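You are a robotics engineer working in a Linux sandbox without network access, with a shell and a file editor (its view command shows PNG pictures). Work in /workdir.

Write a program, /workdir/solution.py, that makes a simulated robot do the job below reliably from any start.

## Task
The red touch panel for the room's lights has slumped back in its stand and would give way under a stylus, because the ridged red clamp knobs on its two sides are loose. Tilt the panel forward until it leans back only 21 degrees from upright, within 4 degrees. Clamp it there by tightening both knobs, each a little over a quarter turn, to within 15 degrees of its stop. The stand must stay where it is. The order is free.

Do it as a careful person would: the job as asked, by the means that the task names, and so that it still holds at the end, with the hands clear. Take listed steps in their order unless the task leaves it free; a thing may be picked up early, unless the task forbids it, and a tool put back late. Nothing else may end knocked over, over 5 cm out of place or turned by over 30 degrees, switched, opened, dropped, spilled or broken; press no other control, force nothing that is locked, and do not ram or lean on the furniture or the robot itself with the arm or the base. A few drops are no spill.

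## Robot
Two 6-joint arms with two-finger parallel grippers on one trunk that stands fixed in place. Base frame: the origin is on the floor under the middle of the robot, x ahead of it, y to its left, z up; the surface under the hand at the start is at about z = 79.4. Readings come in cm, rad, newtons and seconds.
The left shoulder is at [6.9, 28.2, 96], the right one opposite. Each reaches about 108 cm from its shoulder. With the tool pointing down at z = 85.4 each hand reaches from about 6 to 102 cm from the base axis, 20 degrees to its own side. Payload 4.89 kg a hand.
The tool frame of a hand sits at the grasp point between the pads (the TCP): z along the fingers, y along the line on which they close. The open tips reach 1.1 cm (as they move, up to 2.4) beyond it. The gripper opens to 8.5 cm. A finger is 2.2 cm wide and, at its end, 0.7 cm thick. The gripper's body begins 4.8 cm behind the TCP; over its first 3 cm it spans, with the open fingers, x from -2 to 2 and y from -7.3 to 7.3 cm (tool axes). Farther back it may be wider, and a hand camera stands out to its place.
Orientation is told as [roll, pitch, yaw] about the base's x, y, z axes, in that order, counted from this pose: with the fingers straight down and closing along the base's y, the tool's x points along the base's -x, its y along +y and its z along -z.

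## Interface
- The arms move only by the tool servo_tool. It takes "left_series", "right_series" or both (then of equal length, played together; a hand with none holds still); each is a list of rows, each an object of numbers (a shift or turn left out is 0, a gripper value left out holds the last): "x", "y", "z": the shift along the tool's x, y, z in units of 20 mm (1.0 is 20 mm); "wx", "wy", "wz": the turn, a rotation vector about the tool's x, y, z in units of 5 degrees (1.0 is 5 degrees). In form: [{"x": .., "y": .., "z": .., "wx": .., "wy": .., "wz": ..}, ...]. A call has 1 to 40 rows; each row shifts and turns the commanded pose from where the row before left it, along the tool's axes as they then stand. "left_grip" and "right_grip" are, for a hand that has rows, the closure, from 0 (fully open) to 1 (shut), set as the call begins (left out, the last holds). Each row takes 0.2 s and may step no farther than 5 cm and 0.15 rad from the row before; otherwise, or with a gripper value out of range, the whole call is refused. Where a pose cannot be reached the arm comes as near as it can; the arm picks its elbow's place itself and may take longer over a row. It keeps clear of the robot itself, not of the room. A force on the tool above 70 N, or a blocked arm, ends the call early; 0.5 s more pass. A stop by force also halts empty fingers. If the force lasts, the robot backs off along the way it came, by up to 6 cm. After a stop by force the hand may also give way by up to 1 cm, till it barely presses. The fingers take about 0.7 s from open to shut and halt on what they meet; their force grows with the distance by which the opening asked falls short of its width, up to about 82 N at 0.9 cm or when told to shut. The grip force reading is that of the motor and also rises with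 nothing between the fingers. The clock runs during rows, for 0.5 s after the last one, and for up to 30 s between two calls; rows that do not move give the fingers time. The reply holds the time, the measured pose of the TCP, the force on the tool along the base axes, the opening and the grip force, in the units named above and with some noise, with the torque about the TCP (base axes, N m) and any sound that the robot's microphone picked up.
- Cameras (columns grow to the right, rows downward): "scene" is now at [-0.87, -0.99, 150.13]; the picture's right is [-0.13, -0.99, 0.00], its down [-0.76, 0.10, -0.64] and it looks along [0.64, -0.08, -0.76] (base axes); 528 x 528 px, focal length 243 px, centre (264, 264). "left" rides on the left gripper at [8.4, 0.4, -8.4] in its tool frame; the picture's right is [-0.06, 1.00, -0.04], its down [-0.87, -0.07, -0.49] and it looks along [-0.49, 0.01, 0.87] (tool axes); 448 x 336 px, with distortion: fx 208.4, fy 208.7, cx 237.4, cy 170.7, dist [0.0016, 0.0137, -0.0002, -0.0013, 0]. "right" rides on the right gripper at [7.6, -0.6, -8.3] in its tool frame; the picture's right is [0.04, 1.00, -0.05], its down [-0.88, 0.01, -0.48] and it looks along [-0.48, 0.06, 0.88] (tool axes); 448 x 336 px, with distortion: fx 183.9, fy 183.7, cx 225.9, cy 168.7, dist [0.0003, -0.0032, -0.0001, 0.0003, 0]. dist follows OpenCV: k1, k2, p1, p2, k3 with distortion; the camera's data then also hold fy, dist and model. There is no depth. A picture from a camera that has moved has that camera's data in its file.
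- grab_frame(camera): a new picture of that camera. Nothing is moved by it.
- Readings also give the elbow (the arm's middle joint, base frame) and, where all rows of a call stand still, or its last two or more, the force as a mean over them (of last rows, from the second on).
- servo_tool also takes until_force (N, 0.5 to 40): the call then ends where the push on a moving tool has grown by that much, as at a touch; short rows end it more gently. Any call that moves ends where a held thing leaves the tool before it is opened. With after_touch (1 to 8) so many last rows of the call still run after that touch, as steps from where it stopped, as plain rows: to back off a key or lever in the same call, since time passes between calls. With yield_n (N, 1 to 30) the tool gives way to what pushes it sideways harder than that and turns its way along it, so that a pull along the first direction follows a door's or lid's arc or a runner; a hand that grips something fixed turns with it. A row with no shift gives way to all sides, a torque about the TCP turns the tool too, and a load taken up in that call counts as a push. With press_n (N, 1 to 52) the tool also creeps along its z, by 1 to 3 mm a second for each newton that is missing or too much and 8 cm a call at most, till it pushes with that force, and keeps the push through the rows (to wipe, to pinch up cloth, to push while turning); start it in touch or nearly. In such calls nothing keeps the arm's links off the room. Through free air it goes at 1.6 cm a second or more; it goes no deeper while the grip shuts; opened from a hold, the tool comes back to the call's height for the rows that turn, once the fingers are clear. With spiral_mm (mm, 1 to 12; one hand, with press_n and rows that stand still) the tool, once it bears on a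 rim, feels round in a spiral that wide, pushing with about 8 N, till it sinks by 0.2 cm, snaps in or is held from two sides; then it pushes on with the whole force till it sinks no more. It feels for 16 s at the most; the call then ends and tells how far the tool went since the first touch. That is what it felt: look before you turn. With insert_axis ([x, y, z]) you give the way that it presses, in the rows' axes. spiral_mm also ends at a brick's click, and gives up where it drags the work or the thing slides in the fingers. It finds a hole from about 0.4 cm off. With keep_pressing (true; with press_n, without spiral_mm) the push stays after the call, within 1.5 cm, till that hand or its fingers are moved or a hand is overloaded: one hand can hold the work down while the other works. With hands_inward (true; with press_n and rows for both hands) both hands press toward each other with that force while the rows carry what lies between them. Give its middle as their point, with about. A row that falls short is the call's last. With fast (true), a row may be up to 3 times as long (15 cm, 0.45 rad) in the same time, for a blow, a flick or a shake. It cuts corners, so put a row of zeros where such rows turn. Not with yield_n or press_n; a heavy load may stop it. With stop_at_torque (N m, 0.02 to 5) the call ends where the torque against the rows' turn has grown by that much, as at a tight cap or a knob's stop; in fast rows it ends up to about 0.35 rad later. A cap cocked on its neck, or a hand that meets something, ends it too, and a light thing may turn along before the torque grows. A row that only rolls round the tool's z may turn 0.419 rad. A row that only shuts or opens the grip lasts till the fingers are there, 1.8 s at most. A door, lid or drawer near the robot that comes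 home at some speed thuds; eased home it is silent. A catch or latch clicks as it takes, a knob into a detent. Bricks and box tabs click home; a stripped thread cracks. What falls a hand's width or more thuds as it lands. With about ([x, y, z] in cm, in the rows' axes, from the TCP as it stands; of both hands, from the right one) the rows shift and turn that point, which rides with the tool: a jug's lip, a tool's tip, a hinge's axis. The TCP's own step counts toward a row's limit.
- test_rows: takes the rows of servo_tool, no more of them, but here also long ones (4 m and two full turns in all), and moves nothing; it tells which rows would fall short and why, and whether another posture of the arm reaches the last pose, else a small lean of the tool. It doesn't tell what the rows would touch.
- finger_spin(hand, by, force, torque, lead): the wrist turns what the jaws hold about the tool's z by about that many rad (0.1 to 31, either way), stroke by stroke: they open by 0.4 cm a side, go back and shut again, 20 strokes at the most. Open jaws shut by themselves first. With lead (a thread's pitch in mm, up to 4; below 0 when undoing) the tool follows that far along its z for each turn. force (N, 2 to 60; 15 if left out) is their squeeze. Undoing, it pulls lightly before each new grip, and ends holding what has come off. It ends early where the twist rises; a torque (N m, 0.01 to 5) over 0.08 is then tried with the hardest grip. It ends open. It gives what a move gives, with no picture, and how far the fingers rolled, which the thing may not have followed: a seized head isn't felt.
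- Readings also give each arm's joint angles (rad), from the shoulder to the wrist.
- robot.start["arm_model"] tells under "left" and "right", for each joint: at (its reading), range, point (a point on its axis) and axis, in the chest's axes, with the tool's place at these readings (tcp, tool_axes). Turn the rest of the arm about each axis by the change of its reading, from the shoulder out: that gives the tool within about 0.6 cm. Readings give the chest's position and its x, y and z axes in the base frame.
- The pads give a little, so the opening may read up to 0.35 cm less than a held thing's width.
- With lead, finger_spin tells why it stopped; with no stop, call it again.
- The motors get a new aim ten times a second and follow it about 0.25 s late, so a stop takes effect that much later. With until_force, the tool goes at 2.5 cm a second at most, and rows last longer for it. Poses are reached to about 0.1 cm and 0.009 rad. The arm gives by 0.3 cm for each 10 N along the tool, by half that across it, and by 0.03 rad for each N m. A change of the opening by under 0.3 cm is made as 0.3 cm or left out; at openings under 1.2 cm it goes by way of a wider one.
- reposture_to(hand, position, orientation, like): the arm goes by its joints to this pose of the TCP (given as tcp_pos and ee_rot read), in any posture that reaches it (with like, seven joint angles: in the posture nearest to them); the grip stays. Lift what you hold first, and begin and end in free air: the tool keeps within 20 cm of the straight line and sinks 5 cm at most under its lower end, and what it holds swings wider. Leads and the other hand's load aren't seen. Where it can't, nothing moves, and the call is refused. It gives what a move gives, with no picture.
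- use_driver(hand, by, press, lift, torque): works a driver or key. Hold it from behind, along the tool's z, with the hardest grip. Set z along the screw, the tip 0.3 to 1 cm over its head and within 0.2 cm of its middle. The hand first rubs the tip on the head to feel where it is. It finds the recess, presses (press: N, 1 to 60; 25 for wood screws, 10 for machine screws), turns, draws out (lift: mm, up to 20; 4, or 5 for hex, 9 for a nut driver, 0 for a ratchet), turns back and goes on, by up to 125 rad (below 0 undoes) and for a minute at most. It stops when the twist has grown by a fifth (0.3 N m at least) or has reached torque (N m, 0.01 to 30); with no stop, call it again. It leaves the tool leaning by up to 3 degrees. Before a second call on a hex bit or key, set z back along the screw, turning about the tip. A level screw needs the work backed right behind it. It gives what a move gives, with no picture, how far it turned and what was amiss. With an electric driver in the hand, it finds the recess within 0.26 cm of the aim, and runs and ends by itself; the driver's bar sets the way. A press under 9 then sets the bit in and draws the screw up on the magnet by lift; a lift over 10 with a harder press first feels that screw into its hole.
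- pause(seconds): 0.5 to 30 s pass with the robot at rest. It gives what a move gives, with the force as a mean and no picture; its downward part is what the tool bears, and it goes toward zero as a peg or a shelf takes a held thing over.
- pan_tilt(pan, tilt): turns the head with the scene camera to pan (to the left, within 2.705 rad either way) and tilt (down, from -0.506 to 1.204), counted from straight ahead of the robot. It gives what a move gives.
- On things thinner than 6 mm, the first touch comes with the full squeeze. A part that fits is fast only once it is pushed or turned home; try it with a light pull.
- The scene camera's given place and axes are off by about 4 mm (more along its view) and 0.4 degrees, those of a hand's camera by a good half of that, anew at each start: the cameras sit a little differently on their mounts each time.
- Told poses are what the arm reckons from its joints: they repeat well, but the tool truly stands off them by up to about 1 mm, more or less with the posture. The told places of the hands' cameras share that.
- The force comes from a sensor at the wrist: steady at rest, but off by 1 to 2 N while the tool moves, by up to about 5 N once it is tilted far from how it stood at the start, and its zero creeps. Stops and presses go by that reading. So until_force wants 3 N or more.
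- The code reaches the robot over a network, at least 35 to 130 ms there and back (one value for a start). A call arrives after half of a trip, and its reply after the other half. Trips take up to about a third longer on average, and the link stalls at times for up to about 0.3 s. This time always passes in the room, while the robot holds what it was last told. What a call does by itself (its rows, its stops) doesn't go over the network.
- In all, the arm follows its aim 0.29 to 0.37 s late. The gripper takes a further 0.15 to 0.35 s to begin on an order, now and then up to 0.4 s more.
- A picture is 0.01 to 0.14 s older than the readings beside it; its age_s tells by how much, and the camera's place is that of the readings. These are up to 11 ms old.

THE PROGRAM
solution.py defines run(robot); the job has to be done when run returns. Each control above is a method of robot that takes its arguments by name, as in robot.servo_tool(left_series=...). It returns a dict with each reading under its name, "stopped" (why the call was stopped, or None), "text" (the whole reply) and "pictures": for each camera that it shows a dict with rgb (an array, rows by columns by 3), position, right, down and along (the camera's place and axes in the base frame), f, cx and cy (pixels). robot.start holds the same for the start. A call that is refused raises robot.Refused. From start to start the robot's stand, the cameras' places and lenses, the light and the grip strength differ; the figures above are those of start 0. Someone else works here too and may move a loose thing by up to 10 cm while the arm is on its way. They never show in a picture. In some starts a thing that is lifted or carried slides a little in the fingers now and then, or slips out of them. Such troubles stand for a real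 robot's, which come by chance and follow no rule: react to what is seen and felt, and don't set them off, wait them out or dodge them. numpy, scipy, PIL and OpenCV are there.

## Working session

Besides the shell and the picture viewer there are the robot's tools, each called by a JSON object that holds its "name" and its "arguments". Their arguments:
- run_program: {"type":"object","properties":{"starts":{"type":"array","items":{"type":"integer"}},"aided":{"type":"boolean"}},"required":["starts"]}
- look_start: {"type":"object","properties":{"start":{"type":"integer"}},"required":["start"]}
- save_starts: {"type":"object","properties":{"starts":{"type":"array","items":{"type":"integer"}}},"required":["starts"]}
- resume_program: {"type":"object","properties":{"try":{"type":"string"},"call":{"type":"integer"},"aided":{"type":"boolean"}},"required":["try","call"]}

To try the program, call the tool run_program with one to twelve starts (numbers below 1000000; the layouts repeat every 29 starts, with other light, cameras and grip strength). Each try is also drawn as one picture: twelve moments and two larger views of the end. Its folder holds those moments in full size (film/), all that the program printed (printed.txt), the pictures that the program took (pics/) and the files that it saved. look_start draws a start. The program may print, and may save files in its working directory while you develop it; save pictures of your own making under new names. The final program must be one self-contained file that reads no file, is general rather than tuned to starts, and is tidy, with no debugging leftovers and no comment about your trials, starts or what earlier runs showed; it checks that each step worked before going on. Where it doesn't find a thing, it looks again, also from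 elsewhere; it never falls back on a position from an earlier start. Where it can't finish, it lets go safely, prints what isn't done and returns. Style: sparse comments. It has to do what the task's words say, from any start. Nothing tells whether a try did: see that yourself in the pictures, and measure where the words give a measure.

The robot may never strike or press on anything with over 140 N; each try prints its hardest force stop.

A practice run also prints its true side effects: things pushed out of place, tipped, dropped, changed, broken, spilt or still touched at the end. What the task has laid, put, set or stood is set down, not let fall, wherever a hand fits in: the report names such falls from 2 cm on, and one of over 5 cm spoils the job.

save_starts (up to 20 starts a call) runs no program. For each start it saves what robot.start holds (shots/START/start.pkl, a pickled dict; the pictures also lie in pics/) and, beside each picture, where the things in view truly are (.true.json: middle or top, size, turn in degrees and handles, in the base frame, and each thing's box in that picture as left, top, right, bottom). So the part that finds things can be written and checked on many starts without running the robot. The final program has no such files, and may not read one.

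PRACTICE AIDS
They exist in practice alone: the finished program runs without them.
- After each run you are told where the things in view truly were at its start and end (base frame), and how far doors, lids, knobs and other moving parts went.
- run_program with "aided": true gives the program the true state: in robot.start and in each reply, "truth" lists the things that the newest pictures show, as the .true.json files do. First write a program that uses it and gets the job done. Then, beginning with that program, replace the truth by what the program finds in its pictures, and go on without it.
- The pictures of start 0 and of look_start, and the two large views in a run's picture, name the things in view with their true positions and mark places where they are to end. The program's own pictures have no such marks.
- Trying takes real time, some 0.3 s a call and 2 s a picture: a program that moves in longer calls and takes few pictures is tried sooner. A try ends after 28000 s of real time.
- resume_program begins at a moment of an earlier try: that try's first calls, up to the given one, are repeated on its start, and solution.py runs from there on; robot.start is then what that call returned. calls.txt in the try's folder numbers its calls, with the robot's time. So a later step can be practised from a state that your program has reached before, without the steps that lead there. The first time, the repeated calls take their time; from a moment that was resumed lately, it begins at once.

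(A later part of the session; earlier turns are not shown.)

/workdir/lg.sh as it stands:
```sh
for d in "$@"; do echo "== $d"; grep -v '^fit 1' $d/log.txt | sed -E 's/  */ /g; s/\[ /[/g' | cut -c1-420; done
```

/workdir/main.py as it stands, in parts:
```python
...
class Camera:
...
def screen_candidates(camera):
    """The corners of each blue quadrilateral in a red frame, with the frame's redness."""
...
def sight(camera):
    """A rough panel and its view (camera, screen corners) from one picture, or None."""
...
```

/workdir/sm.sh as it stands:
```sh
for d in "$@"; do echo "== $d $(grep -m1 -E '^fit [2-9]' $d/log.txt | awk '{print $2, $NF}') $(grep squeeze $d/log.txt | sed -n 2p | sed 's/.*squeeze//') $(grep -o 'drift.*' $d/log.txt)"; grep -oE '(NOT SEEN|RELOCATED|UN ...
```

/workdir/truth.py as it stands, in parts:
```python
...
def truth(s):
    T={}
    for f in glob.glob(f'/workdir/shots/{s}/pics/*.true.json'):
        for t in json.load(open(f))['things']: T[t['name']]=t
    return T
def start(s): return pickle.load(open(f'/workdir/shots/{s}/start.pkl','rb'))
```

{"name": "run_program", "arguments": {"starts": [1,7]}}

```text
start 1: the program ran to its end; ended at 573 s after 385 calls; force stops 0; side effects: none; picture: runs/015_start1/film.png
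truly, at the start (base frame, cm): touch panel middle [79.0, 12.0, 80.1], turned to 45.0 degrees (shut 21.0, open 50.0); left clamp knob middle [86.8, 17.9, 80.1], turned to 100.0 degrees (shut 0.0, open 120.0); right clamp knob middle [71.3, 5.9, 80.1], turned to 100.0 degrees (shut 0.0, open 120.0); sponge middle [76.0, -24.9, 74.6]; stylus middle [68.6, 33.3, 73.3], turned -80.0 degrees; lid middle [87.7, 45.3, 93.5], turned -85.0 degrees; computer mouse middle [75.9, 46.7, 74.8], turned -79.0 degrees; water bottle middle [87.7, 45.3, 83.4], turned -85.0 degrees
truly, at the end (base frame, cm): touch panel middle [79.2, 12.0, 80.0], turned to 21.3 degrees (shut 21.0, open 50.0); left clamp knob middle [87.1, 17.8, 80.1], turned to 8.8 degrees (shut 0.0, open 120.0); right clamp knob middle [71.4, 6.1, 80.1], turned to 4.9 degrees (shut 0.0, open 120.0); stylus middle [68.6, 33.3, 73.3], turned -80.0 degrees; panel stand middle [79.2, 12.0, 77.1], turned -143.0 degrees; tin lid middle [93.0, 28.7, 80.5], turned -22.0 degrees; tea tin middle [93.0, 28.7, 76.9], turned -22.0 degrees; water bottle middle [87.7, 45.3, 83.4], turned -85.0 degrees; computer mouse middle [75.9, 46.7, 74.8], turned -79.0 degrees; test button middle [102.9, 9.5, 87.8], slid to -0.0 (shut 0.0, open 0.1); battery power button middle [102.7, 11.3, 87.8], slid to -0.0 (shut 0.0, open 0.1); sticker middle [102.7, 11.3, 81.4], turned -85.0 degrees; sponge middle [76.0, -24.9, 74.6]
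truly, parts that move: touch panel turns from 21 (shut) to 50 (open) degrees: 45 at the start, 21.3 to 45.7 on the way, 21.3 at the end; left clamp knob turns from 0 (shut) to 120 (open) degrees: 100 at the start, 8.8 to 111.3 on the way, 8.8 at the end; right clamp knob turns from 0 (shut) to 120 (open) degrees: 100 at the start, 4.9 to 100 on the way, 4.9 at the end; battery power button slides from 0 (shut) to 1 (open) mm: -0 at the start, -0 to -0 on the way, -0 at the end; mute button slides from 0 (shut) to 1 (open) mm: -0 at the start, -0 to -0 on the way, -0 at the end; test button slides from 0 (shut) to 1 (open) mm: -0 at the start, -0 to -0 on the way, -0 at the end; far dimmer dial turns from -120 (shut) to 120 (open) degrees: 0 at the start, 0 to 0 on the way, 0 at the end
The panel leans 21.3 degrees.
The left knob is as tight as the pads can turn it; not confirmed: its stop was not felt.
The right knob is as tight as the pads can turn it; not confirmed: its stop was not felt.

start 7: the program ran to its end; ended at 350 s after 249 calls; force stops 0; side effects: none; picture: runs/015_start7/film.png
truly, at the start (base frame, cm): touch panel middle [57.0, -1.9, 79.3], turned to 45.0 degrees (shut 21.0, open 50.0); left clamp knob middle [65.2, 3.1, 79.3], turned to 100.0 degrees (shut 0.0, open 120.0); right clamp knob middle [48.8, -7.3, 79.3], turned to 100.0 degrees (shut 0.0, open 120.0); lid middle [68.7, 30.1, 92.6], turned -90.0 degrees; water bottle middle [68.7, 30.1, 82.6], turned -90.0 degrees; computer mouse middle [57.1, 32.6, 74.2], turned -84.0 degrees; tin lid middle [72.3, 13.3, 79.7], turned -28.0 degrees; sponge middle [43.4, -30.0, 73.9]; stylus middle [48.7, 21.0, 72.6], turned -52.0 degrees; tea tin middle [72.3,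 13.3, 76.1], turned -28.0 degrees; test button middle [80.3, -6.7, 86.9], slid to -0.0 (shut 0.0, open 0.1); panel stand middle [57.0, -2.0, 76.3], turned -148.0 degrees; panel cord middle [76.6, 46.8, 72.8]; sticker middle [80.3, -4.9, 80.6], turned -90.0 degrees; keyboard middle [67.0, 59.2, 73.6], turned -88.0 degrees
truly, at the end (base frame, cm): touch panel middle [56.9, -2.0, 79.2], turned to 21.1 degrees (shut 21.0, open 50.0); left clamp knob middle [65.2, 3.1, 79.3], turned to 0.1 degrees (shut 0.0, open 120.0); right clamp knob middle [48.7, -7.3, 79.3], turned to 0.3 degrees (shut 0.0, open 120.0); stylus middle [48.7, 21.0, 72.6], turned -52.0 degrees; panel stand middle [56.9, -2.1, 76.3], turned -148.0 degrees; tin lid middle [72.3, 13.3, 79.7], turned -28.0 degrees; lid middle [68.7, 30.1, 92.6], turned -90.0 degrees; tea tin middle [72.3, 13.3, 76.1], turned -28.0 degrees; water bottle middle [68.7, 30.1, 82.6], turned -90.0 degrees; computer mouse middle [57.1, 32.6, 74.2], turned -84.0 degrees; sponge middle [43.4, -30.0, 73.9]; battery power button middle [80.3, -4.9, 86.9], slid to -0.0 (shut 0.0, open 0.1); sticker middle [80.3, -4.9, 80.6], turned -90.0 degrees
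truly, parts that move: touch panel turns from 21 (shut) to 50 (open) degrees: 45 at the start, 21.1 to 45.3 on the way, 21.1 at the end; left clamp knob turns from 0 (shut) to 120 (open) degrees: 100 at the start, 0 to 105.8 on the way, 0.1 at the end; right clamp knob turns from 0 (shut) to 120 (open) degrees: 100 at the start, 0 to 100 on the way, 0.3 at the end; test button slides from 0 (shut) to 1 (open) mm: -0 at the start, -0 to -0 on the way, -0 at the end; mute button slides from 0 (shut) to 1 (open) mm: -0 at the start, -0 to -0 on the way, -0 at the end; battery power button slides from 0 (shut) to 1 (open) mm: -0 at the start, -0 to -0 on the way, -0 at the end
The panel leans 21.0 degrees.
The left knob is at its stop.
The right knob is at its stop.
```

```bash
cd /workdir && sh lg.sh runs/015* | sed 's/squeeze True.*//' | tr '\n' '|'
```

```text
== runs/015_start1|fit 6 [79.15 11.89 80.18 37.73 44.45 0.91 0.25 0.17 0.3 -0.04 -0.26 -0.09 0.59] 0.32|SHIFTED [-5 4 0]|fit 6 [79.15 11.88 80.15 37.64 44.37 0.92 0.31 0.17 0.22 -0.04 -0.42 -0.1 0.66] 0.33|RELOCATED|STALE GRIP|squeeze False 2.15 [(1.51, 0.1)]|fit 6 [79.16 11.89 80.14 37.75 44.36 0.92 0.22 0.17 0.33 -0.04 -0.21 -0.05 0.6 ] 0.36|RELOCATED||STALE GRIP|STOPPED stopped in row 10 (left hand): the force on the tool changed by as much as was asked; the commanded pose now lies on the row's line, as far along as the tool got|ENCLOSE FAILED|fit 6 [79.21 11.88 80.19 37.45 21.43 0.92 0.15 0.19 0.23 -0.02 0.01 -0.02 0.38] 0.15|RELOCATED|0:-0.04/0.07 0:0.14/0.02 drift [0.19 -0.05]|0:0.13/0.00 |0:0.11/0.02 30:0.14/0.05 |30:0.21/0.10 60:0.13/0.04 |60:0.09/0.15 90:0.12/0.01 |90:0.13/0.04 91:0.13/0.08 91:0.08/0.06 93:0.13/0.08 93:0.15/0.10 95:0.06/0.11 96:0.07/0.09 96:0.17/0.07 98:0.24/0.07 99:0.22/0.03 100:0.21/0.07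 101:0.15/0.09 102:0.19/0.14 103:0.16/0.11 104:0.17/0.19 105:0.16/0.09 105:0.20/0.13 107:0.22/0.08 107:0.25/0.15 108:0.20/0.08 109:0.16/0.15 111:0.24/0.09 120:0.10/-0.05 |120:0.20/0.02 129:0.17/0.12 140:0.26/0.09 149:0.13/-0.02 |149:0.27/0.11 178:0.15/-0.08 |178:0.31/0.14 208:0.13/-0.02 |208:0.26/0.10 237:0.16/-0.01 |237:0.31/0.10 267:0.12/-0.12 |267:0.20/0.21 297:0.11/-0.05 |297:0.20/0.20 327:0.16/-0.08 |327:0.22/0.13 356:0.13/-0.10 |356:0.19/0.10 386:0.15/-0.04 |386:0.19/0.15 TURNED {'left': 416, 'right': 415} set()|== runs/015_start7|fit 6 [56.97 -2.12 79.27 32.23 44.59 0.9 -0.06 0.16 -0.11 -0.13 -0.15 -0.16 0.43] 0.25|SHIFTED [-5 4 0]|fit 6 [56.93 -2.1 79.32 32.16 44.67 0.91 -0.05 0.11 -0.28 -0.24 -0.18 -0.05 0.31] 0.29|RELOCATED|STALE GRIP|squeeze False 2.14 [(1.52, 0.3)]|fit 6 [56.92 -2.08 79.32 32.24 44.44 0.91 -0.03 0.14 -0.33 -0.16 -0.2 -0.19 0.41] 0.25|RELOCATED||STALE GRIP|STOPPED stopped in row 10 (left hand): the force on the tool changed by as much as was asked; the commanded pose now lies on the row's line, as far along as the tool got|ENCLOSE FAILED|fit 6 [56.95 -2.12 79.31 32.35 20.85 0.9 -0.15 0.17 -0.1 -0.15 0.1 -0.33 0.32] 0.14|RELOCATED|0:-0.02/-0.00 0:0.02/-0.08 drift [0.04 -0.08]|0:-0.10/-0.09 |0:-0.05/-0.09 30:-0.03/-0.11 |30:0.01/-0.06 59:0.05/-0.06 |59:0.05/-0.06 89:-0.05/-0.07 |89:0.03/-0.02 90:-0.02/-0.02 91:0.05/0.12 92:0.07/-0.07 93:0.01/0.07 94:-0.05/0.12 95:-0.01/0.09 96:0.10/0.00 97:0.08/0.10 98:0.00/-0.01 99:0.08/0.39 100:0.04/0.33 101:-0.16/0.17 102:-0.05/0.00 103:0.41/0.16 TURNED {'left': 103, 'right': 99} {'right', 'left'}|
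```

```bash
cd /workdir && cat t_scene.py truth.py; python3 -c "
print([s for s in range(200,330) if s%29<18 and s%21<18][:60])"
```

```text
from main import *
from truth import *
import time,os
np.set_printoptions(precision=1,suppress=True)
for s in sorted(map(int,os.listdir('shots'))):
    d=start(s);T=truth(s).get('touch panel')
    out=[]
    for c in ('scene','left','right'):
        t=time.time();cam=Camera(d['pictures'][c]);r=sight(cam)
        out.append((c,[round(float(x[0]),2) for x in screen_candidates(cam)],r and (r[0].hinge-T['pivot'],round(r[0].yaw-np.degrees(np.arctan2(T['axis'][1],T['axis'][0]))),round(r[0].lean)),round(time.time()-t,1)))
    print(s,*out)
import json,pickle,numpy as np,glob
def truth(s):
    T={}
    for f in glob.glob(f'/workdir/shots/{s}/pics/*.true.json'):
        for t in json.load(open(f))['things']: T[t['name']]=t
    return T
def start(s): return pickle.load(open(f'/workdir/shots/{s}/start.pkl','rb'))
[203, 204, 205, 206, 210, 211, 212, 213, 214, 215, 216, 217, 218, 219, 220, 232, 233, 234, 235, 236, 237, 238, 239, 240, 241, 242, 243, 244, 245, 246, 247, 248, 261, 262, 263, 264, 265, 266, 267, 268, 269, 273, 274, 275, 276, 277, 278, 290, 294, 295, 296, 297, 298, 299, 300, 301, 302, 303, 304, 305]
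```

{"name": "save_starts", "arguments": {"starts": [203,204,205,206,210,211,212,213,214,215,216,217,218,219,220,232,233,234,235,236]}}

```text
shots/203: start.pkl, pics/000_scene.true.json, pics/000_right.true.json, pics/000_left.true.json
shots/204: start.pkl, pics/000_scene.true.json, pics/000_right.true.json, pics/000_left.true.json
shots/205: start.pkl, pics/000_scene.true.json, pics/000_right.true.json, pics/000_left.true.json
shots/206: start.pkl, pics/000_scene.true.json, pics/000_right.true.json, pics/000_left.true.json
shots/210: start.pkl, pics/000_scene.true.json, pics/000_right.true.json, pics/000_left.true.json
shots/211: start.pkl, pics/000_scene.true.json, pics/000_right.true.json, pics/000_left.true.json
shots/212: start.pkl, pics/000_scene.true.json, pics/000_right.true.json, pics/000_left.true.json
shots/213: start.pkl, pics/000_scene.true.json, pics/000_right.true.json, pics/000_left.true.json
shots/214: start.pkl, pics/000_scene.true.json, pics/000_right.true.json, pics/000_left.true.json
shots/215: start.pkl, pics/000_scene.true.json, pics/000_right.true.json, pics/000_left.true.json
shots/216: start.pkl, pics/000_scene.true.json, pics/000_right.true.json, pics/000_left.true.json
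shots/217: start.pkl, pics/000_scene.true.json, pics/000_right.true.json, pics/000_left.true.json
shots/218: start.pkl, pics/000_scene.true.json, pics/000_right.true.json, pics/000_left.true.json
shots/219: start.pkl, pics/000_scene.true.json, pics/000_right.true.json, pics/000_left.true.json
shots/220: start.pkl, pics/000_scene.true.json, pics/000_right.true.json, pics/000_left.true.json
shots/232: start.pkl, pics/000_scene.true.json, pics/000_right.true.json, pics/000_left.true.json
shots/233: start.pkl, pics/000_scene.true.json, pics/000_right.true.json, pics/000_left.true.json
shots/234: start.pkl, pics/000_scene.true.json, pics/000_right.true.json, pics/000_left.true.json
shots/235: start.pkl, pics/000_scene.true.json, pics/000_right.true.json, pics/000_left.true.json
shots/236: start.pkl, pics/000_scene.true.json, pics/000_right.true.json, pics/000_left.true.json
```

{"name": "save_starts", "arguments": {"starts": [237,238,239,240,241,242,243,244,245,246,247,248,261,262,263,264,265,266,267,268]}}

```text
shots/237: start.pkl, pics/000_scene.true.json, pics/000_right.true.json, pics/000_left.true.json
shots/238: start.pkl, pics/000_scene.true.json, pics/000_right.true.json, pics/000_left.true.json
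shots/239: start.pkl, pics/000_scene.true.json, pics/000_right.true.json, pics/000_left.true.json
shots/240: start.pkl, pics/000_scene.true.json, pics/000_right.true.json, pics/000_left.true.json
shots/241: start.pkl, pics/000_scene.true.json, pics/000_right.true.json, pics/000_left.true.json
shots/242: start.pkl, pics/000_scene.true.json, pics/000_right.true.json, pics/000_left.true.json
shots/243: start.pkl, pics/000_scene.true.json, pics/000_right.true.json, pics/000_left.true.json
shots/244: start.pkl, pics/000_scene.true.json, pics/000_right.true.json, pics/000_left.true.json
shots/245: start.pkl, pics/000_scene.true.json, pics/000_right.true.json, pics/000_left.true.json
shots/246: start.pkl, pics/000_scene.true.json, pics/000_right.true.json, pics/000_left.true.json
shots/247: start.pkl, pics/000_scene.true.json, pics/000_right.true.json, pics/000_left.true.json
shots/248: start.pkl, pics/000_scene.true.json, pics/000_right.true.json, pics/000_left.true.json
shots/261: start.pkl, pics/000_scene.true.json, pics/000_right.true.json, pics/000_left.true.json
shots/262: start.pkl, pics/000_scene.true.json, pics/000_right.true.json, pics/000_left.true.json
shots/263: start.pkl, pics/000_scene.true.json, pics/000_right.true.json, pics/000_left.true.json
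shots/264: start.pkl, pics/000_scene.true.json, pics/000_right.true.json, pics/000_left.true.json
shots/265: start.pkl, pics/000_scene.true.json, pics/000_right.true.json, pics/000_left.true.json
shots/266: start.pkl, pics/000_scene.true.json, pics/000_right.true.json, pics/000_left.true.json
shots/267: start.pkl, pics/000_scene.true.json, pics/000_right.true.json, pics/000_left.true.json
shots/268: start.pkl, pics/000_scene.true.json, pics/000_right.true.json, pics/000_left.true.json
```

{"name": "save_starts", "arguments": {"starts": [269,273,274,275,276,277,278,290,294,295,296,297,298,299,300,301,302,303,304,305]}}

```text
shots/269: start.pkl, pics/000_scene.true.json, pics/000_right.true.json, pics/000_left.true.json
shots/273: start.pkl, pics/000_scene.true.json, pics/000_right.true.json, pics/000_left.true.json
shots/274: start.pkl, pics/000_scene.true.json, pics/000_right.true.json, pics/000_left.true.json
shots/275: start.pkl, pics/000_scene.true.json, pics/000_right.true.json, pics/000_left.true.json
shots/276: start.pkl, pics/000_scene.true.json, pics/000_right.true.json, pics/000_left.true.json
shots/277: start.pkl, pics/000_scene.true.json, pics/000_right.true.json, pics/000_left.true.json
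shots/278: start.pkl, pics/000_scene.true.json, pics/000_right.true.json, pics/000_left.true.json
shots/290: start.pkl, pics/000_scene.true.json, pics/000_right.true.json, pics/000_left.true.json
shots/294: start.pkl, pics/000_scene.true.json, pics/000_right.true.json, pics/000_left.true.json
shots/295: start.pkl, pics/000_scene.true.json, pics/000_right.true.json, pics/000_left.true.json
shots/296: start.pkl, pics/000_scene.true.json, pics/000_right.true.json, pics/000_left.true.json
shots/297: start.pkl, pics/000_scene.true.json, pics/000_right.true.json, pics/000_left.true.json
shots/298: start.pkl, pics/000_scene.true.json, pics/000_right.true.json, pics/000_left.true.json
shots/299: start.pkl, pics/000_scene.true.json, pics/000_right.true.json, pics/000_left.true.json
shots/300: start.pkl, pics/000_scene.true.json, pics/000_right.true.json, pics/000_left.true.json
shots/301: start.pkl, pics/000_scene.true.json, pics/000_right.true.json, pics/000_left.true.json
shots/302: start.pkl, pics/000_scene.true.json, pics/000_right.true.json, pics/000_left.true.json
shots/303: start.pkl, pics/000_scene.true.json, pics/000_right.true.json, pics/000_left.true.json
shots/304: start.pkl, pics/000_scene.true.json, pics/000_right.true.json, pics/000_left.true.json
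shots/305: start.pkl, pics/000_scene.true.json, pics/000_right.true.json, pics/000_left.true.json
```

```bash
cd /workdir && cat > t2.py <<'EOF'
from main import *
from truth import *
import os
np.set_printoptions(precision=1,suppress=True)
for s in sorted(map(int,os.listdir('shots'))):
    if s < 100 and s not in (1,10): continue
    d=start(s);T=truth(s).get('touch panel')
    cam=Camera(d['pictures']['scene']);r=sight(cam)
    if T is None: print(s,'no truth', r and r[0].hinge); continue
    k=np.array(T['pivot'])+10.5*np.array(T['axis'])*np.sign(T['axis'][0])
    print(s,np.array(T['pivot']),'yaw %.0f reach %.0f'%(np.degrees(np.arctan2(T['axis'][1],T['axis'][0])),np.linalg.norm((k-[6.9,28.2,96])[:2])),[round(float(x[0]),2) for x in screen_candidates(cam)],r and ('%.1f'%np.linalg.norm(r[0].hinge-T['pivot']),round(r[0].yaw),round(r[0].lean)),'L',int(d['pictures']['left']['rgb'].mean()))
EOF
python3 t2.py
```

```text
1 [79.1 11.9 80.1] yaw 38 reach 81 [0.74] ('1.3', 38, 47) L 122
10 [79.3  3.2 86.9] yaw 32 reach 84 [0.61] ('8.0', 32, 46) L 106
203 [77.  -2.3 87.2] yaw 28 reach 83 [0.64] ('9.5', 29, 47) L 109
204 [79.1 11.9 80.1] yaw 38 reach 81 [0.63] ('0.8', 38, 46) L 88
205 [80.2 -3.9 78. ] yaw 28 reach 87 [0.64] ('2.5', 29, 46) L 115
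206 [78.6  8.7 86. ] yaw 36 reach 81 [0.61] ('7.0', 36, 46) L 113
210 [57.  -2.1 79.3] yaw 32 reach 64 [0.68] ('1.3', 33, 46) L 111
211 [76.   3.  87.8] yaw 33 reach 80 [0.67] ('11.3', 33, 45) L 111
212 [71.8  2.  86.4] yaw 31 reach 77 [0.66] ('9.0', 32, 46) L 104
213 [79.3  3.2 86.9] yaw 32 reach 84 [0.67] ('11.1', 32, 45) L 89
214 [75.9 -2.9 77.2] yaw 27 reach 83 [0.63] ('0.9', 28, 45) L 99
215 [78.   5.8 85.8] yaw 35 reach 81 [0.71] ('8.2', 34, 45) L 102
216 [75.2 -3.6 89.4] yaw 26 reach 82 [0.68] ('8.9', 26, 45) L 117
217 [74.5  0.1 78.4] yaw 31 reach 80 [0.6] ('2.9', 30, 46) L 94
218 [74.7  3.5 80.8] yaw 35 reach 79 [0.72] ('1.5', 36, 45) L 100
219 [75.9 -2.8 89.2] yaw 29 reach 82 [0.64] ('9.9', 29, 46) L 96
220 [77.4 -4.1 78.3] yaw 29 reach 84 [0.58] ('1.1', 29, 47) L 81
232 [77.  -2.3 87.2] yaw 28 reach 83 [0.7] ('10.1', 28, 46) L 96
233 [79.1 11.9 80.1] yaw 38 reach 81 [0.56] ('4.1', 38, 47) L 105
234 [80.2 -3.9 78. ] yaw 28 reach 87 [0.6] ('1.4', 28, 45) L 109
235 [78.6  8.7 86. ] yaw 36 reach 81 [0.68] ('8.3', 36, 46) L 89
236 [78.2  7.1 79.1] yaw 34 reach 81 [0.58] ('2.1', 34, 45) L 80
237 [70.8  2.6 79.1] yaw 35 reach 75 [0.67] ('1.7', 35, 44) L 79
238 [78.5  1.1 78.5] yaw 30 reach 84 [0.6] ('1.5', 30, 46) L 78
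239 [57.  -2.1 79.3] yaw 32 reach 64 [0.69] ('2.0', 32, 46) L 81
240 [76.   3.  87.8] yaw 33 reach 80 [0.6] ('10.6', 33, 47) L 80
241 [71.8  2.  86.4] yaw 31 reach 77 [0.73] ('6.3', 31, 46) L 82
242 [79.3  3.2 86.9] yaw 32 reach 84 [0.69] ('8.6', 31, 45) L 95
243 [75.9 -2.9 77.2] yaw 27 reach 83 [0.64] ('0.6', 27, 47) L 118
244 [78.   5.8 85.8] yaw 35 reach 81 [0.65] ('8.1', 34, 45) L 99
245 [75.2 -3.6 89.4] yaw 26 reach 82 [0.67] ('9.7', 26, 46) L 96
246 [74.5  0.1 78.4] yaw 31 reach 80 [0.68] ('1.6', 30, 45) L 96
247 [74.7  3.5 80.8] yaw 35 reach 79 [0.71] ('2.4', 35, 46) L 85
248 [75.9 -2.8 89.2] yaw 29 reach 82 [0.63] ('8.9', 30, 46) L 118
261 [77.  -2.3 87.2] yaw 28 reach 83 [0.59] ('8.9', 29, 45) L 107
262 [79.1 11.9 80.1] yaw 38 reach 81 [0.66] ('1.0', 38, 47) L 110
263 [80.2 -3.9 78. ] yaw 28 reach 87 [0.67] ('2.9', 28, 45) L 85
264 [78.6  8.7 86. ] yaw 36 reach 81 [0.57] ('8.4', 35, 46) L 87
265 [78.2  7.1 79.1] yaw 34 reach 81 [0.63] ('2.5', 34, 48) L 86
266 [70.8  2.6 79.1] yaw 35 reach 75 [0.59] ('2.5', 35, 46) L 94
267 [78.5  1.1 78.5] yaw 30 reach 84 [0.64] ('2.8', 30, 46) L 111
268 [57.  -2.1 79.3] yaw 32 reach 64 [0.66] ('0.7', 32, 45) L 91
269 [76.   3.  87.8] yaw 33 reach 80 [0.69] ('7.5', 33, 46) L 91
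273 [78.   5.8 85.8] yaw 35 reach 81 [0.69] ('6.2', 35, 46) L 81
274 [75.2 -3.6 89.4] yaw 26 reach 82 [0.64] ('9.6', 26, 46) L 98
275 [74.5  0.1 78.4] yaw 31 reach 80 [0.6] ('0.9', 31, 45) L 101
276 [74.7  3.5 80.8] yaw 35 reach 79 [0.63] ('1.3', 36, 46) L 89
277 [75.9 -2.8 89.2] yaw 29 reach 82 [0.71] ('9.0', 30, 44) L 107
278 [77.4 -4.1 78.3] yaw 29 reach 84 [0.57] ('1.3', 28, 46) L 94
290 [77.  -2.3 87.2] yaw 28 reach 83 [0.66] ('9.9', 28, 46) L 82
294 [78.2  7.1 79.1] yaw 34 reach 81 [0.69] ('2.0', 34, 46) L 84
295 [70.8  2.6 79.1] yaw 35 reach 75 [0.69] ('1.1', 35, 46) L 79
296 [78.5  1.1 78.5] yaw 30 reach 84 [0.65] ('4.1', 30, 46) L 99
297 [57.  -2.1 79.3] yaw 32 reach 64 [0.62] ('2.1', 33, 45) L 82
298 [76.   3.  87.8] yaw 33 reach 80 [0.71] ('10.8', 33, 45) L 95
299 [71.8  2.  86.4] yaw 31 reach 77 [0.71] ('7.1', 31, 46) L 92
300 [79.3  3.2 86.9] yaw 32 reach 84 [0.71] ('8.9', 31, 47) L 102
301 [75.9 -2.9 77.2] yaw 27 reach 83 [0.68] ('1.4', 27, 46) L 87
302 [78.   5.8 85.8] yaw 35 reach 81 [0.67] ('6.7', 35, 46) L 103
303 [75.2 -3.6 89.4] yaw 26 reach 82 [0.63] ('9.7', 26, 45) L 99
304 [74.5  0.1 78.4] yaw 31 reach 80 [0.66] ('1.4', 30, 45) L 107
305 [74.7  3.5 80.8] yaw 35 reach 79 [0.62] ('1.2', 35, 45) L 111
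```

```bash
cd /workdir && cat main.py dbg.py > solution.py
```

```text
(no output)
```

{"name": "run_program", "arguments": {"starts": [211,213,238,219,205,233,297,236]}}

```text
start 211: the program ran to its end; ended at 244 s after 166 calls; force stops 0; side effects: none; picture: runs/019_start211/film.png
truly, at the start (base frame, cm): touch panel middle [75.9, 3.1, 87.8], turned to 45.0 degrees (shut 21.0, open 50.0); right clamp knob middle [67.0, -2.8, 87.8], turned to 100.0 degrees (shut 0.0, open 120.0); stylus middle [65.4, 29.5, 80.4], turned -57.0 degrees; sponge middle [62.5, -39.2, 81.8]; computer mouse middle [75.6, 41.2, 82.1], turned -84.0 degrees; lid middle [88.4, 38.6, 102.4], turned -90.0 degrees; panel stand middle [75.9, 3.1, 84.5], turned -147.0 degrees; water bottle middle [88.4, 38.6, 91.4], turned -90.0 degrees; tin lid middle [92.6, 20.1, 89.0], turned -27.0 degrees
truly, at the end (base frame, cm): touch panel middle [75.9, 3.1, 87.7], turned to 21.7 degrees (shut 21.0, open 50.0); left clamp knob middle [84.9, 9.0, 87.8], turned to 0.1 degrees (shut 0.0, open 120.0); right clamp knob middle [67.2, -3.1, 87.8], turned to 0.1 degrees (shut 0.0, open 120.0); stylus middle [65.4, 29.5, 80.4], turned -57.0 degrees; panel stand middle [76.0, 3.0, 84.5], turned -146.0 degrees; tin lid middle [92.6, 20.1, 89.0], turned -27.0 degrees; tea tin middle [92.6, 20.1, 84.7], turned -27.0 degrees; water bottle middle [88.4, 38.6, 91.4], turned -90.0 degrees; computer mouse middle [75.6, 41.2, 82.1], turned -84.0 degrees; battery power button middle [101.7, 0.2, 96.2], slid to -0.0 (shut 0.0, open 0.2); sticker middle [101.6, 0.2, 89.2], turned -90.0 degrees; sponge middle [62.5, -39.2, 81.8]
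truly, parts that move: touch panel turns from 21 (shut) to 50 (open) degrees: 45 at the start, 21.7 to 46.3 on the way, 21.7 at the end; right clamp knob turns from 0 (shut) to 120 (open) degrees: 100 at the start, -0 to 100.1 on the way, 0.1 at the end; left clamp knob turns from 0 (shut) to 120 (open) degrees: 100 at the start, -0 to 100.9 on the way, 0.1 at the end; battery power button slides from 0 (shut) to 2 (open) mm: -0 at the start, -0 to -0 on the way, -0 at the end; mute button slides from 0 (shut) to 2 (open) mm: -0 at the start, -0 to -0 on the way, -0 at the end; test button slides from 0 (shut) to 2 (open) mm: -0 at the start, -0 to -0 on the way, -0 at the end
The panel leans 21.3 degrees.
The left knob is at its stop.
The right knob is at its stop.

start 213: the program ran to its end; ended at 241 s after 170 calls; force stops 0; side effects: none; picture: runs/019_start213/film.png
truly, at the start (base frame, cm): touch panel middle [79.2, 3.3, 86.9], turned to 45.0 degrees (shut 21.0, open 50.0); left clamp knob middle [88.3, 8.8, 86.9], turned to 100.0 degrees (shut 0.0, open 120.0); right clamp knob middle [70.3, -2.4, 86.9], turned to 100.0 degrees (shut 0.0, open 120.0); sponge middle [62.6, -34.3, 81.0]; stylus middle [71.0, 27.7, 79.6], turned -97.0 degrees
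truly, at the end (base frame, cm): touch panel middle [79.2, 3.2, 86.9], turned to 21.5 degrees (shut 21.0, open 50.0); left clamp knob middle [88.2, 8.7, 86.9], turned to 0.0 degrees (shut 0.0, open 120.0); right clamp knob middle [70.3, -2.6, 86.9], turned to 0.0 degrees (shut 0.0, open 120.0); stylus middle [71.0, 27.7, 79.6], turned -97.0 degrees; panel stand middle [79.3, 3.1, 83.7], turned -148.0 degrees; tin lid middle [96.1, 19.7, 87.7], turned -28.0 degrees; tea tin middle [96.1, 19.7, 83.7], turned -28.0 degrees; water bottle middle [92.3, 38.0, 90.5], turned -91.0 degrees; computer mouse middle [79.7, 40.9, 81.2], turned -85.0 degrees; test button middle [104.6, -2.1, 95.2], slid to -0.0 (shut 0.0, open 0.2); sponge middle [62.6, -34.3, 81.0]
truly, parts that move: touch panel turns from 21 (shut) to 50 (open) degrees: 45 at the start, 21.4 to 45.7 on the way, 21.5 at the end; left clamp knob turns from 0 (shut) to 120 (open) degrees: 100 at the start, 0 to 100.7 on the way, 0 at the end; right clamp knob turns from 0 (shut) to 120 (open) degrees: 100 at the start, -0 to 100 on the way, 0 at the end; battery power button slides from 0 (shut) to 2 (open) mm: -0 at the start, -0 to -0 on the way, -0 at the end; mute button slides from 0 (shut) to 2 (open) mm: -0 at the start, -0 to -0 on the way, -0 at the end; test button slides from 0 (shut) to 2 (open) mm: -0 at the start, -0 to -0 on the way, -0 at the end
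The panel leans 21.2 degrees.
The left knob is at its stop.
The right knob is at its stop.

start 238: the program ran to its end; ended at 286 s after 200 calls; force stops 0; side effects: none; picture: runs/019_start238/film.png
truly, at the start (base frame, cm): touch panel middle [78.4, 1.2, 78.5], turned to 45.0 degrees (shut 21.0, open 50.0); left clamp knob middle [86.7, 5.8, 78.5], turned to 100.0 degrees (shut 0.0, open 120.0); right clamp knob middle [70.3, -3.6, 78.5], turned to 100.0 degrees (shut 0.0, open 120.0); lid middle [91.0, 31.9, 91.5], turned -93.0 degrees; computer mouse middle [79.8, 34.8, 73.5], turned -87.0 degrees; stylus middle [72.8, 24.1, 71.9], turned -38.0 degrees; water bottle middle [91.0, 31.9, 81.7], turned -93.0 degrees; sponge middle [63.9, -30.5, 73.2]; tin lid middle [93.9, 15.4, 78.7], turned -30.0 degrees; tea tin middle [93.9, 15.4, 75.3], turned -30.0 degrees; panel stand middle [78.4, 1.1, 75.6], turned -150.0 degrees; usb lead plug middle [63.9, -58.4, 72.4], turned -93.0 degrees; mouse mat middle [68.1, -58.6, 71.8], turned -93.0 degrees; keyboard middle [90.5, 60.3, 72.9], turned -91.0 degrees; panel cord middle [100.7, 49.3, 72.1]
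truly, at the end (base frame, cm): touch panel middle [78.4, 0.9, 78.4], turned to 21.3 degrees (shut 21.0, open 50.0); left clamp knob middle [86.7, 5.5, 78.5], turned to 0.0 degrees (shut 0.0, open 120.0); right clamp knob middle [70.2, -3.9, 78.5], turned to 0.1 degrees (shut 0.0, open 120.0); stylus middle [72.8, 24.1, 71.9], turned -38.0 degrees; panel stand middle [78.4, 0.9, 75.6], turned -150.0 degrees; lid middle [91.0, 31.9, 91.5], turned -93.0 degrees; tin lid middle [93.9, 15.4, 78.7], turned -30.0 degrees; tea tin middle [93.9, 15.4, 75.3], turned -30.0 degrees; water bottle middle [91.0, 31.9, 81.7], turned -93.0 degrees; computer mouse middle [79.8, 34.8, 73.5], turned -87.0 degrees; battery power button middle [101.0, -2.6, 85.9], slid to -0.0 (shut 0.0, open 0.1); sponge middle [63.9, -30.5, 73.2]
truly, parts that move: touch panel turns from 21 (shut) to 50 (open) degrees: 45 at the start, 21.3 to 45.6 on the way, 21.3 at the end; left clamp knob turns from 0 (shut) to 120 (open) degrees: 100 at the start, -0 to 100.1 on the way, 0 at the end; right clamp knob turns from 0 (shut) to 120 (open) degrees: 100 at the start, 0 to 100.2 on the way, 0.1 at the end; mute button slides from 0 (shut) to 1 (open) mm: -0 at the start, -0 to -0 on the way, -0 at the end; battery power button slides from 0 (shut) to 1 (open) mm: -0 at the start, -0 to -0 on the way, -0 at the end
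The panel leans 20.7 degrees.
The left knob is at its stop.
The right knob is at its stop.

start 219: the program ran to its end; ended at 221 s after 150 calls; force stops 0; side effects: none; picture: runs/019_start219/film.png
truly, at the start (base frame, cm): touch panel middle [75.8, -2.7, 89.2], turned to 45.0 degrees (shut 21.0, open 50.0); left clamp knob middle [85.3, 2.5, 89.2], turned to 100.0 degrees (shut 0.0, open 120.0); right clamp knob middle [66.5, -8.1, 89.2], turned to 100.0 degrees (shut 0.0, open 120.0); sponge middle [58.3, -37.8, 83.1]; stylus middle [67.3, 24.7, 81.6], turned -123.0 degrees; computer mouse middle [77.9, 35.7, 83.5], turned -87.0 degrees
truly, at the end (base frame, cm): touch panel middle [75.8, -2.9, 89.1], turned to 21.4 degrees (shut 21.0, open 50.0); left clamp knob middle [85.3, 2.3, 89.2], turned to 0.0 degrees (shut 0.0, open 120.0); right clamp knob middle [66.5, -8.4, 89.2], turned to 0.0 degrees (shut 0.0, open 120.0); stylus middle [67.3, 24.7, 81.6], turned -123.0 degrees; panel stand middle [75.8, -3.0, 85.9], turned -150.0 degrees; tin lid middle [93.7, 13.4, 89.6], turned -31.0 degrees; tea tin middle [93.7, 13.4, 85.6], turned -31.0 degrees; water bottle middle [90.6, 32.3, 92.8], turned -93.0 degrees; computer mouse middle [77.9, 35.7, 83.5], turned -87.0 degrees; test button middle [101.5, -9.3, 97.6], slid to -0.0 (shut 0.0, open 0.2); battery power button middle [101.6, -7.3, 97.6], slid to -0.0 (shut 0.0, open 0.2); sponge middle [58.3, -37.8, 83.1]
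truly, parts that move: touch panel turns from 21 (shut) to 50 (open) degrees: 45 at the start, 21.4 to 45.4 on the way, 21.4 at the end; left clamp knob turns from 0 (shut) to 120 (open) degrees: 100 at the start, -0 to 100.1 on the way, 0 at the end; right clamp knob turns from 0 (shut) to 120 (open) degrees: 100 at the start, -0 to 100.3 on the way, 0 at the end; battery power button slides from 0 (shut) to 2 (open) mm: -0 at the start, -0 to -0 on the way, -0 at the end; mute button slides from 0 (shut) to 2 (open) mm: -0 at the start, -0 to -0 on the way, -0 at the end; test button slides from 0 (shut) to 2 (open) mm: -0 at the start, -0 to -0 on the way, -0 at the end
The panel leans 20.7 degrees.
The left knob is at its stop.
The right knob is at its stop.

start 205: the program ran to its end; ended at 221 s after 150 calls; force stops 0; side effects: none; picture: runs/019_start205/film.png
truly, at the start (base frame, cm): touch panel middle [80.1, -3.8, 77.9], turned to 45.0 degrees (shut 21.0, open 50.0); left clamp knob middle [88.7, 0.6, 78.0], turned to 100.0 degrees (shut 0.0, open 120.0); right clamp knob middle [71.7, -8.5, 78.0], turned to 100.0 degrees (shut 0.0, open 120.0); sponge middle [72.6, -40.9, 72.6]; stylus middle [74.5, 19.8, 71.2], turned -50.0 degrees; panel stand middle [80.2, -3.9, 75.0], turned -152.0 degrees; computer mouse middle [82.7, 30.4, 72.9], turned -89.0 degrees; usb lead plug middle [63.4, -64.0, 71.7], turned -95.0 degrees; mouse mat middle [67.7, -64.3, 71.2], turned -95.0 degrees; insulating tape middle [103.9, -46.9, 75.7], turned -15.0 degrees; insulating tape middle [104.0, -47.1, 73.8], turned -55.0 degrees; usb lead middle [75.6, -69.0, 72.2]; insulating tape middle [104.1, -46.9, 71.9], turned -95.0 degrees
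truly, at the end (base frame, cm): touch panel middle [80.3, -4.1, 77.9], turned to 20.8 degrees (shut 21.0, open 50.0); left clamp knob middle [88.8, 0.3, 78.0], turned to 0.0 degrees (shut 0.0, open 120.0); right clamp knob middle [71.8, -8.8, 78.0], turned to 0.0 degrees (shut 0.0, open 120.0); stylus middle [74.5, 19.8, 71.2], turned -50.0 degrees; panel stand middle [80.3, -4.2, 75.0], turned -152.0 degrees; tin lid middle [96.4, 10.1, 78.9], turned -32.0 degrees; lid middle [94.0, 27.0, 91.2], turned -95.0 degrees; tea tin middle [96.4, 10.1, 75.1], turned -32.0 degrees; water bottle middle [94.0, 27.0, 81.2], turned -95.0 degrees; computer mouse middle [82.7, 30.4, 72.9], turned -89.0 degrees; test button middle [102.9, -10.2, 85.5], slid to -0.0 (shut 0.0, open 0.1); sticker middle [103.0, -8.4, 79.2], turned -95.0 degrees; sponge middle [72.6, -40.9, 72.6]
truly, parts that move: touch panel turns from 21 (shut) to 50 (open) degrees: 45 at the start, 20.8 to 45.4 on the way, 20.8 at the end; left clamp knob turns from 0 (shut) to 120 (open) degrees: 100 at the start, -0 to 100.5 on the way, 0 at the end; right clamp knob turns from 0 (shut) to 120 (open) degrees: 100 at the start, -0 to 100.2 on the way, 0 at the end; battery power button slides from 0 (shut) to 1 (open) mm: -0 at the start, -0 to -0 on the way, -0 at the end; mute button slides from 0 (shut) to 1 (open) mm: -0 at the start, -0 to -0 on the way, -0 at the end; test button slides from 0 (shut) to 1 (open) mm: -0 at the start, -0 to -0 on the way, -0 at the end
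The panel leans 20.3 degrees.
The left knob is at its stop.
The right knob is at its stop.

start 233: the program ran to its end; ended at 208 s after 146 calls; force stops 0; side effects: none; picture: runs/019_start233/film.png
truly, at the start (base frame, cm): touch panel middle [79.0, 12.0, 80.1], turned to 45.0 degrees (shut 21.0, open 50.0); right clamp knob middle [71.3, 5.9, 80.1], turned to 100.0 degrees (shut 0.0, open 120.0); stylus middle [68.6, 33.3, 73.3], turned -80.0 degrees; computer mouse middle [75.9, 46.7, 74.8], turned -79.0 degrees; water bottle middle [87.7, 45.3, 83.4], turned -85.0 degrees; sponge middle [76.0, -24.9, 74.6]; tin lid middle [93.0, 28.7, 80.5], turned -22.0 degrees; tea tin middle [93.0, 28.7, 76.9], turned -22.0 degrees; panel stand middle [79.1, 12.0, 77.1], turned -142.0 degrees
truly, at the end (base frame, cm): touch panel middle [79.1, 11.9, 80.0], turned to 22.3 degrees (shut 21.0, open 50.0); left clamp knob middle [86.8, 17.9, 80.1], turned to 0.0 degrees (shut 0.0, open 120.0); right clamp knob middle [71.4, 5.8, 80.1], turned to 0.3 degrees (shut 0.0, open 120.0); stylus middle [68.6, 33.3, 73.3], turned -80.0 degrees; panel stand middle [79.1, 11.9, 77.1], turned -142.0 degrees; tin lid middle [93.0, 28.7, 80.5], turned -22.0 degrees; tea tin middle [93.0, 28.7, 76.9], turned -22.0 degrees; water bottle middle [87.7, 45.3, 83.4], turned -85.0 degrees; computer mouse middle [75.9, 46.7, 74.8], turned -79.0 degrees; battery power button middle [102.7, 11.3, 87.8], slid to -0.0 (shut 0.0, open 0.1); sponge middle [76.0, -24.9, 74.6]
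truly, parts that move: touch panel turns from 21 (shut) to 50 (open) degrees: 45 at the start, 22.2 to 46.2 on the way, 22.3 at the end; right clamp knob turns from 0 (shut) to 120 (open) degrees: 100 at the start, -0 to 100 on the way, 0.3 at the end; battery power button slides from 0 (shut) to 1 (open) mm: -0 at the start, -0 to -0 on the way, -0 at the end; left clamp knob turns from 0 (shut) to 120 (open) degrees: 100 at the start, -0 to 100 on the way, 0 at the end; mute button slides from 0 (shut) to 1 (open) mm: -0 at the start, -0 to -0 on the way, -0 at the end; test button slides from 0 (shut) to 1 (open) mm: -0 at the start, -0 to -0 on the way, -0 at the end
The panel leans 21.8 degrees.
The left knob is at its stop.
The right knob is at its stop.

start 297: the program ran to its end; ended at 446 s after 294 calls; force stops 0; side effects: none; picture: runs/019_start297/film.png
truly, at the start (base frame, cm): touch panel middle [57.0, -1.9, 79.3], turned to 45.0 degrees (shut 21.0, open 50.0); left clamp knob middle [65.2, 3.1, 79.3], turned to 100.0 degrees (shut 0.0, open 120.0); right clamp knob middle [48.8, -7.3, 79.3], turned to 100.0 degrees (shut 0.0, open 120.0); lid middle [68.7, 30.1, 92.6], turned -90.0 degrees; water bottle middle [68.7, 30.1, 82.6], turned -90.0 degrees; tin lid middle [72.3, 13.3, 79.7], turned -28.0 degrees; tea tin middle [72.3, 13.3, 76.1], turned -28.0 degrees; stylus middle [48.7, 21.0, 72.6], turned -52.0 degrees; computer mouse middle [57.1, 32.6, 74.2], turned -84.0 degrees; sponge middle [43.4, -30.0, 73.9]; battery power button middle [80.3, -4.9, 86.9], slid to -0.0 (shut 0.0, open 0.1); panel stand middle [57.0, -2.0, 76.3], turned -148.0 degrees; sticker middle [80.3, -4.9, 80.6], turned -90.0 degrees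; far light head middle [100.7, 24.0, 112.6], turned to 0.0 degrees (shut -20.0, open 30.0); insulating tape middle [90.3, -46.7, 76.8], turned -55.0 degrees; insulating tape middle [90.3, -46.9, 75.0], turned -95.0 degrees
truly, at the end (base frame, cm): touch panel middle [56.9, -2.1, 79.2], turned to 21.0 degrees (shut 21.0, open 50.0); left clamp knob middle [65.2, 2.9, 79.3], turned to 0.1 degrees (shut 0.0, open 120.0); right clamp knob middle [48.7, -7.3, 79.3], turned to 0.7 degrees (shut 0.0, open 120.0); stylus middle [48.7, 21.0, 72.6], turned -52.0 degrees; panel stand middle [56.9, -2.2, 76.3], turned -148.0 degrees; tin lid middle [72.3, 13.3, 79.7], turned -28.0 degrees; lid middle [68.7, 30.1, 92.6], turned -90.0 degrees; tea tin middle [72.3, 13.3, 76.1], turned -28.0 degrees; water bottle middle [68.7, 30.1, 82.6], turned -90.0 degrees; computer mouse middle [57.1, 32.6, 74.2], turned -84.0 degrees; sponge middle [43.4, -30.0, 73.9]; battery power button middle [80.3, -4.9, 86.9], slid to -0.0 (shut 0.0, open 0.1); sticker middle [80.3, -4.9, 80.6], turned -90.0 degrees
truly, parts that move: touch panel turns from 21 (shut) to 50 (open) degrees: 45 at the start, 21 to 45 on the way, 21 at the end; left clamp knob turns from 0 (shut) to 120 (open) degrees: 100 at the start, 0 to 100.5 on the way, 0.1 at the end; right clamp knob turns from 0 (shut) to 120 (open) degrees: 100 at the start, -0 to 100 on the way, 0.7 at the end; battery power button slides from 0 (shut) to 1 (open) mm: -0 at the start, -0 to -0 on the way, -0 at the end; far light head turns from -20 (shut) to 30 (open) degrees: 0 at the start, 0 to 0 on the way, 0 at the end; mute button slides from 0 (shut) to 1 (open) mm: -0 at the start, -0 to -0 on the way, -0 at the end; far dimmer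 dial turns from -120 (shut) to 120 (open) degrees: 0 at the start, 0 to 0 on the way, 0 at the end
The panel leans 21.0 degrees.
The left knob is as tight as the pads can turn it; not confirmed: its stop was not felt.
The right knob is as tight as the pads can turn it; not confirmed: its stop was not felt.

start 236: the program ran to its end; ended at 293 s after 200 calls; force stops 0; side effects: none; picture: runs/019_start236/film.png
truly, at the start (base frame, cm): touch panel middle [78.1, 7.2, 79.0], turned to 45.0 degrees (shut 21.0, open 50.0); left clamp knob middle [86.2, 12.4, 79.1], turned to 100.0 degrees (shut 0.0, open 120.0); right clamp knob middle [70.2, 1.7, 79.1], turned to 100.0 degrees (shut 0.0, open 120.0); stylus middle [68.2, 30.4, 72.4], turned -90.0 degrees; computer mouse middle [77.3, 41.3, 73.9], turned -83.0 degrees; sponge middle [73.3, -22.8, 73.7]; water bottle middle [88.8, 39.1, 82.3], turned -89.0 degrees; usb lead plug middle [67.7, -54.1, 72.8], turned -89.0 degrees; tin lid middle [92.8, 22.6, 79.3], turned -26.0 degrees; mouse mat middle [71.9, -54.0, 72.3], turned -89.0 degrees; panel stand middle [78.2, 7.1, 76.1], turned -146.0 degrees; tea tin middle [92.8, 22.6, 75.8], turned -26.0 degrees
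truly, at the end (base frame, cm): touch panel middle [78.2, 6.8, 79.0], turned to 21.3 degrees (shut 21.0, open 50.0); left clamp knob middle [86.2, 12.2, 79.1], turned to 0.0 degrees (shut 0.0, open 120.0); right clamp knob middle [70.4, 1.2, 79.1], turned to 0.1 degrees (shut 0.0, open 120.0); stylus middle [68.2, 30.4, 72.4], turned -90.0 degrees; panel stand middle [78.3, 6.7, 76.1], turned -145.0 degrees; lid middle [88.8, 39.1, 92.2], turned -89.0 degrees; tin lid middle [92.8, 22.6, 79.3], turned -26.0 degrees; tea tin middle [92.8, 22.6, 75.8], turned -26.0 degrees; water bottle middle [88.8, 39.1, 82.3], turned -89.0 degrees; computer mouse middle [77.3, 41.3, 73.9], turned -83.0 degrees; test button middle [101.3, 3.2, 86.6], slid to -0.0 (shut 0.0, open 0.1); sponge middle [73.3, -22.8, 73.7]; sticker middle [101.2, 4.9, 80.3], turned -89.0 degrees
truly, parts that move: touch panel turns from 21 (shut) to 50 (open) degrees: 45 at the start, 21.3 to 46 on the way, 21.3 at the end; left clamp knob turns from 0 (shut) to 120 (open) degrees: 100 at the start, -0 to 100 on the way, 0 at the end; right clamp knob turns from 0 (shut) to 120 (open) degrees: 100 at the start, -0 to 100.2 on the way, 0.1 at the end; mute button slides from 0 (shut) to 1 (open) mm: -0 at the start, -0 to -0 on the way, -0 at the end; battery power button slides from 0 (shut) to 1 (open) mm: -0 at the start, -0 to -0 on the way, -0 at the end; test button slides from 0 (shut) to 1 (open) mm: -0 at the start, -0 to -0 on the way, -0 at the end
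The panel leans 20.9 degrees.
The left knob is at its stop.
The right knob is at its stop.
```

```bash
cd /workdir && sh sm.sh runs/016*
```

```text
== runs/016*   grep: runs/016*/log.txt: No such file or directory
grep: runs/016*/log.txt: No such file or directory
grep: runs/016*/log.txt: No such file or directory
grep: runs/016*/log.txt: No such file or directory
grep: runs/016*/log.txt: No such file or directory
```

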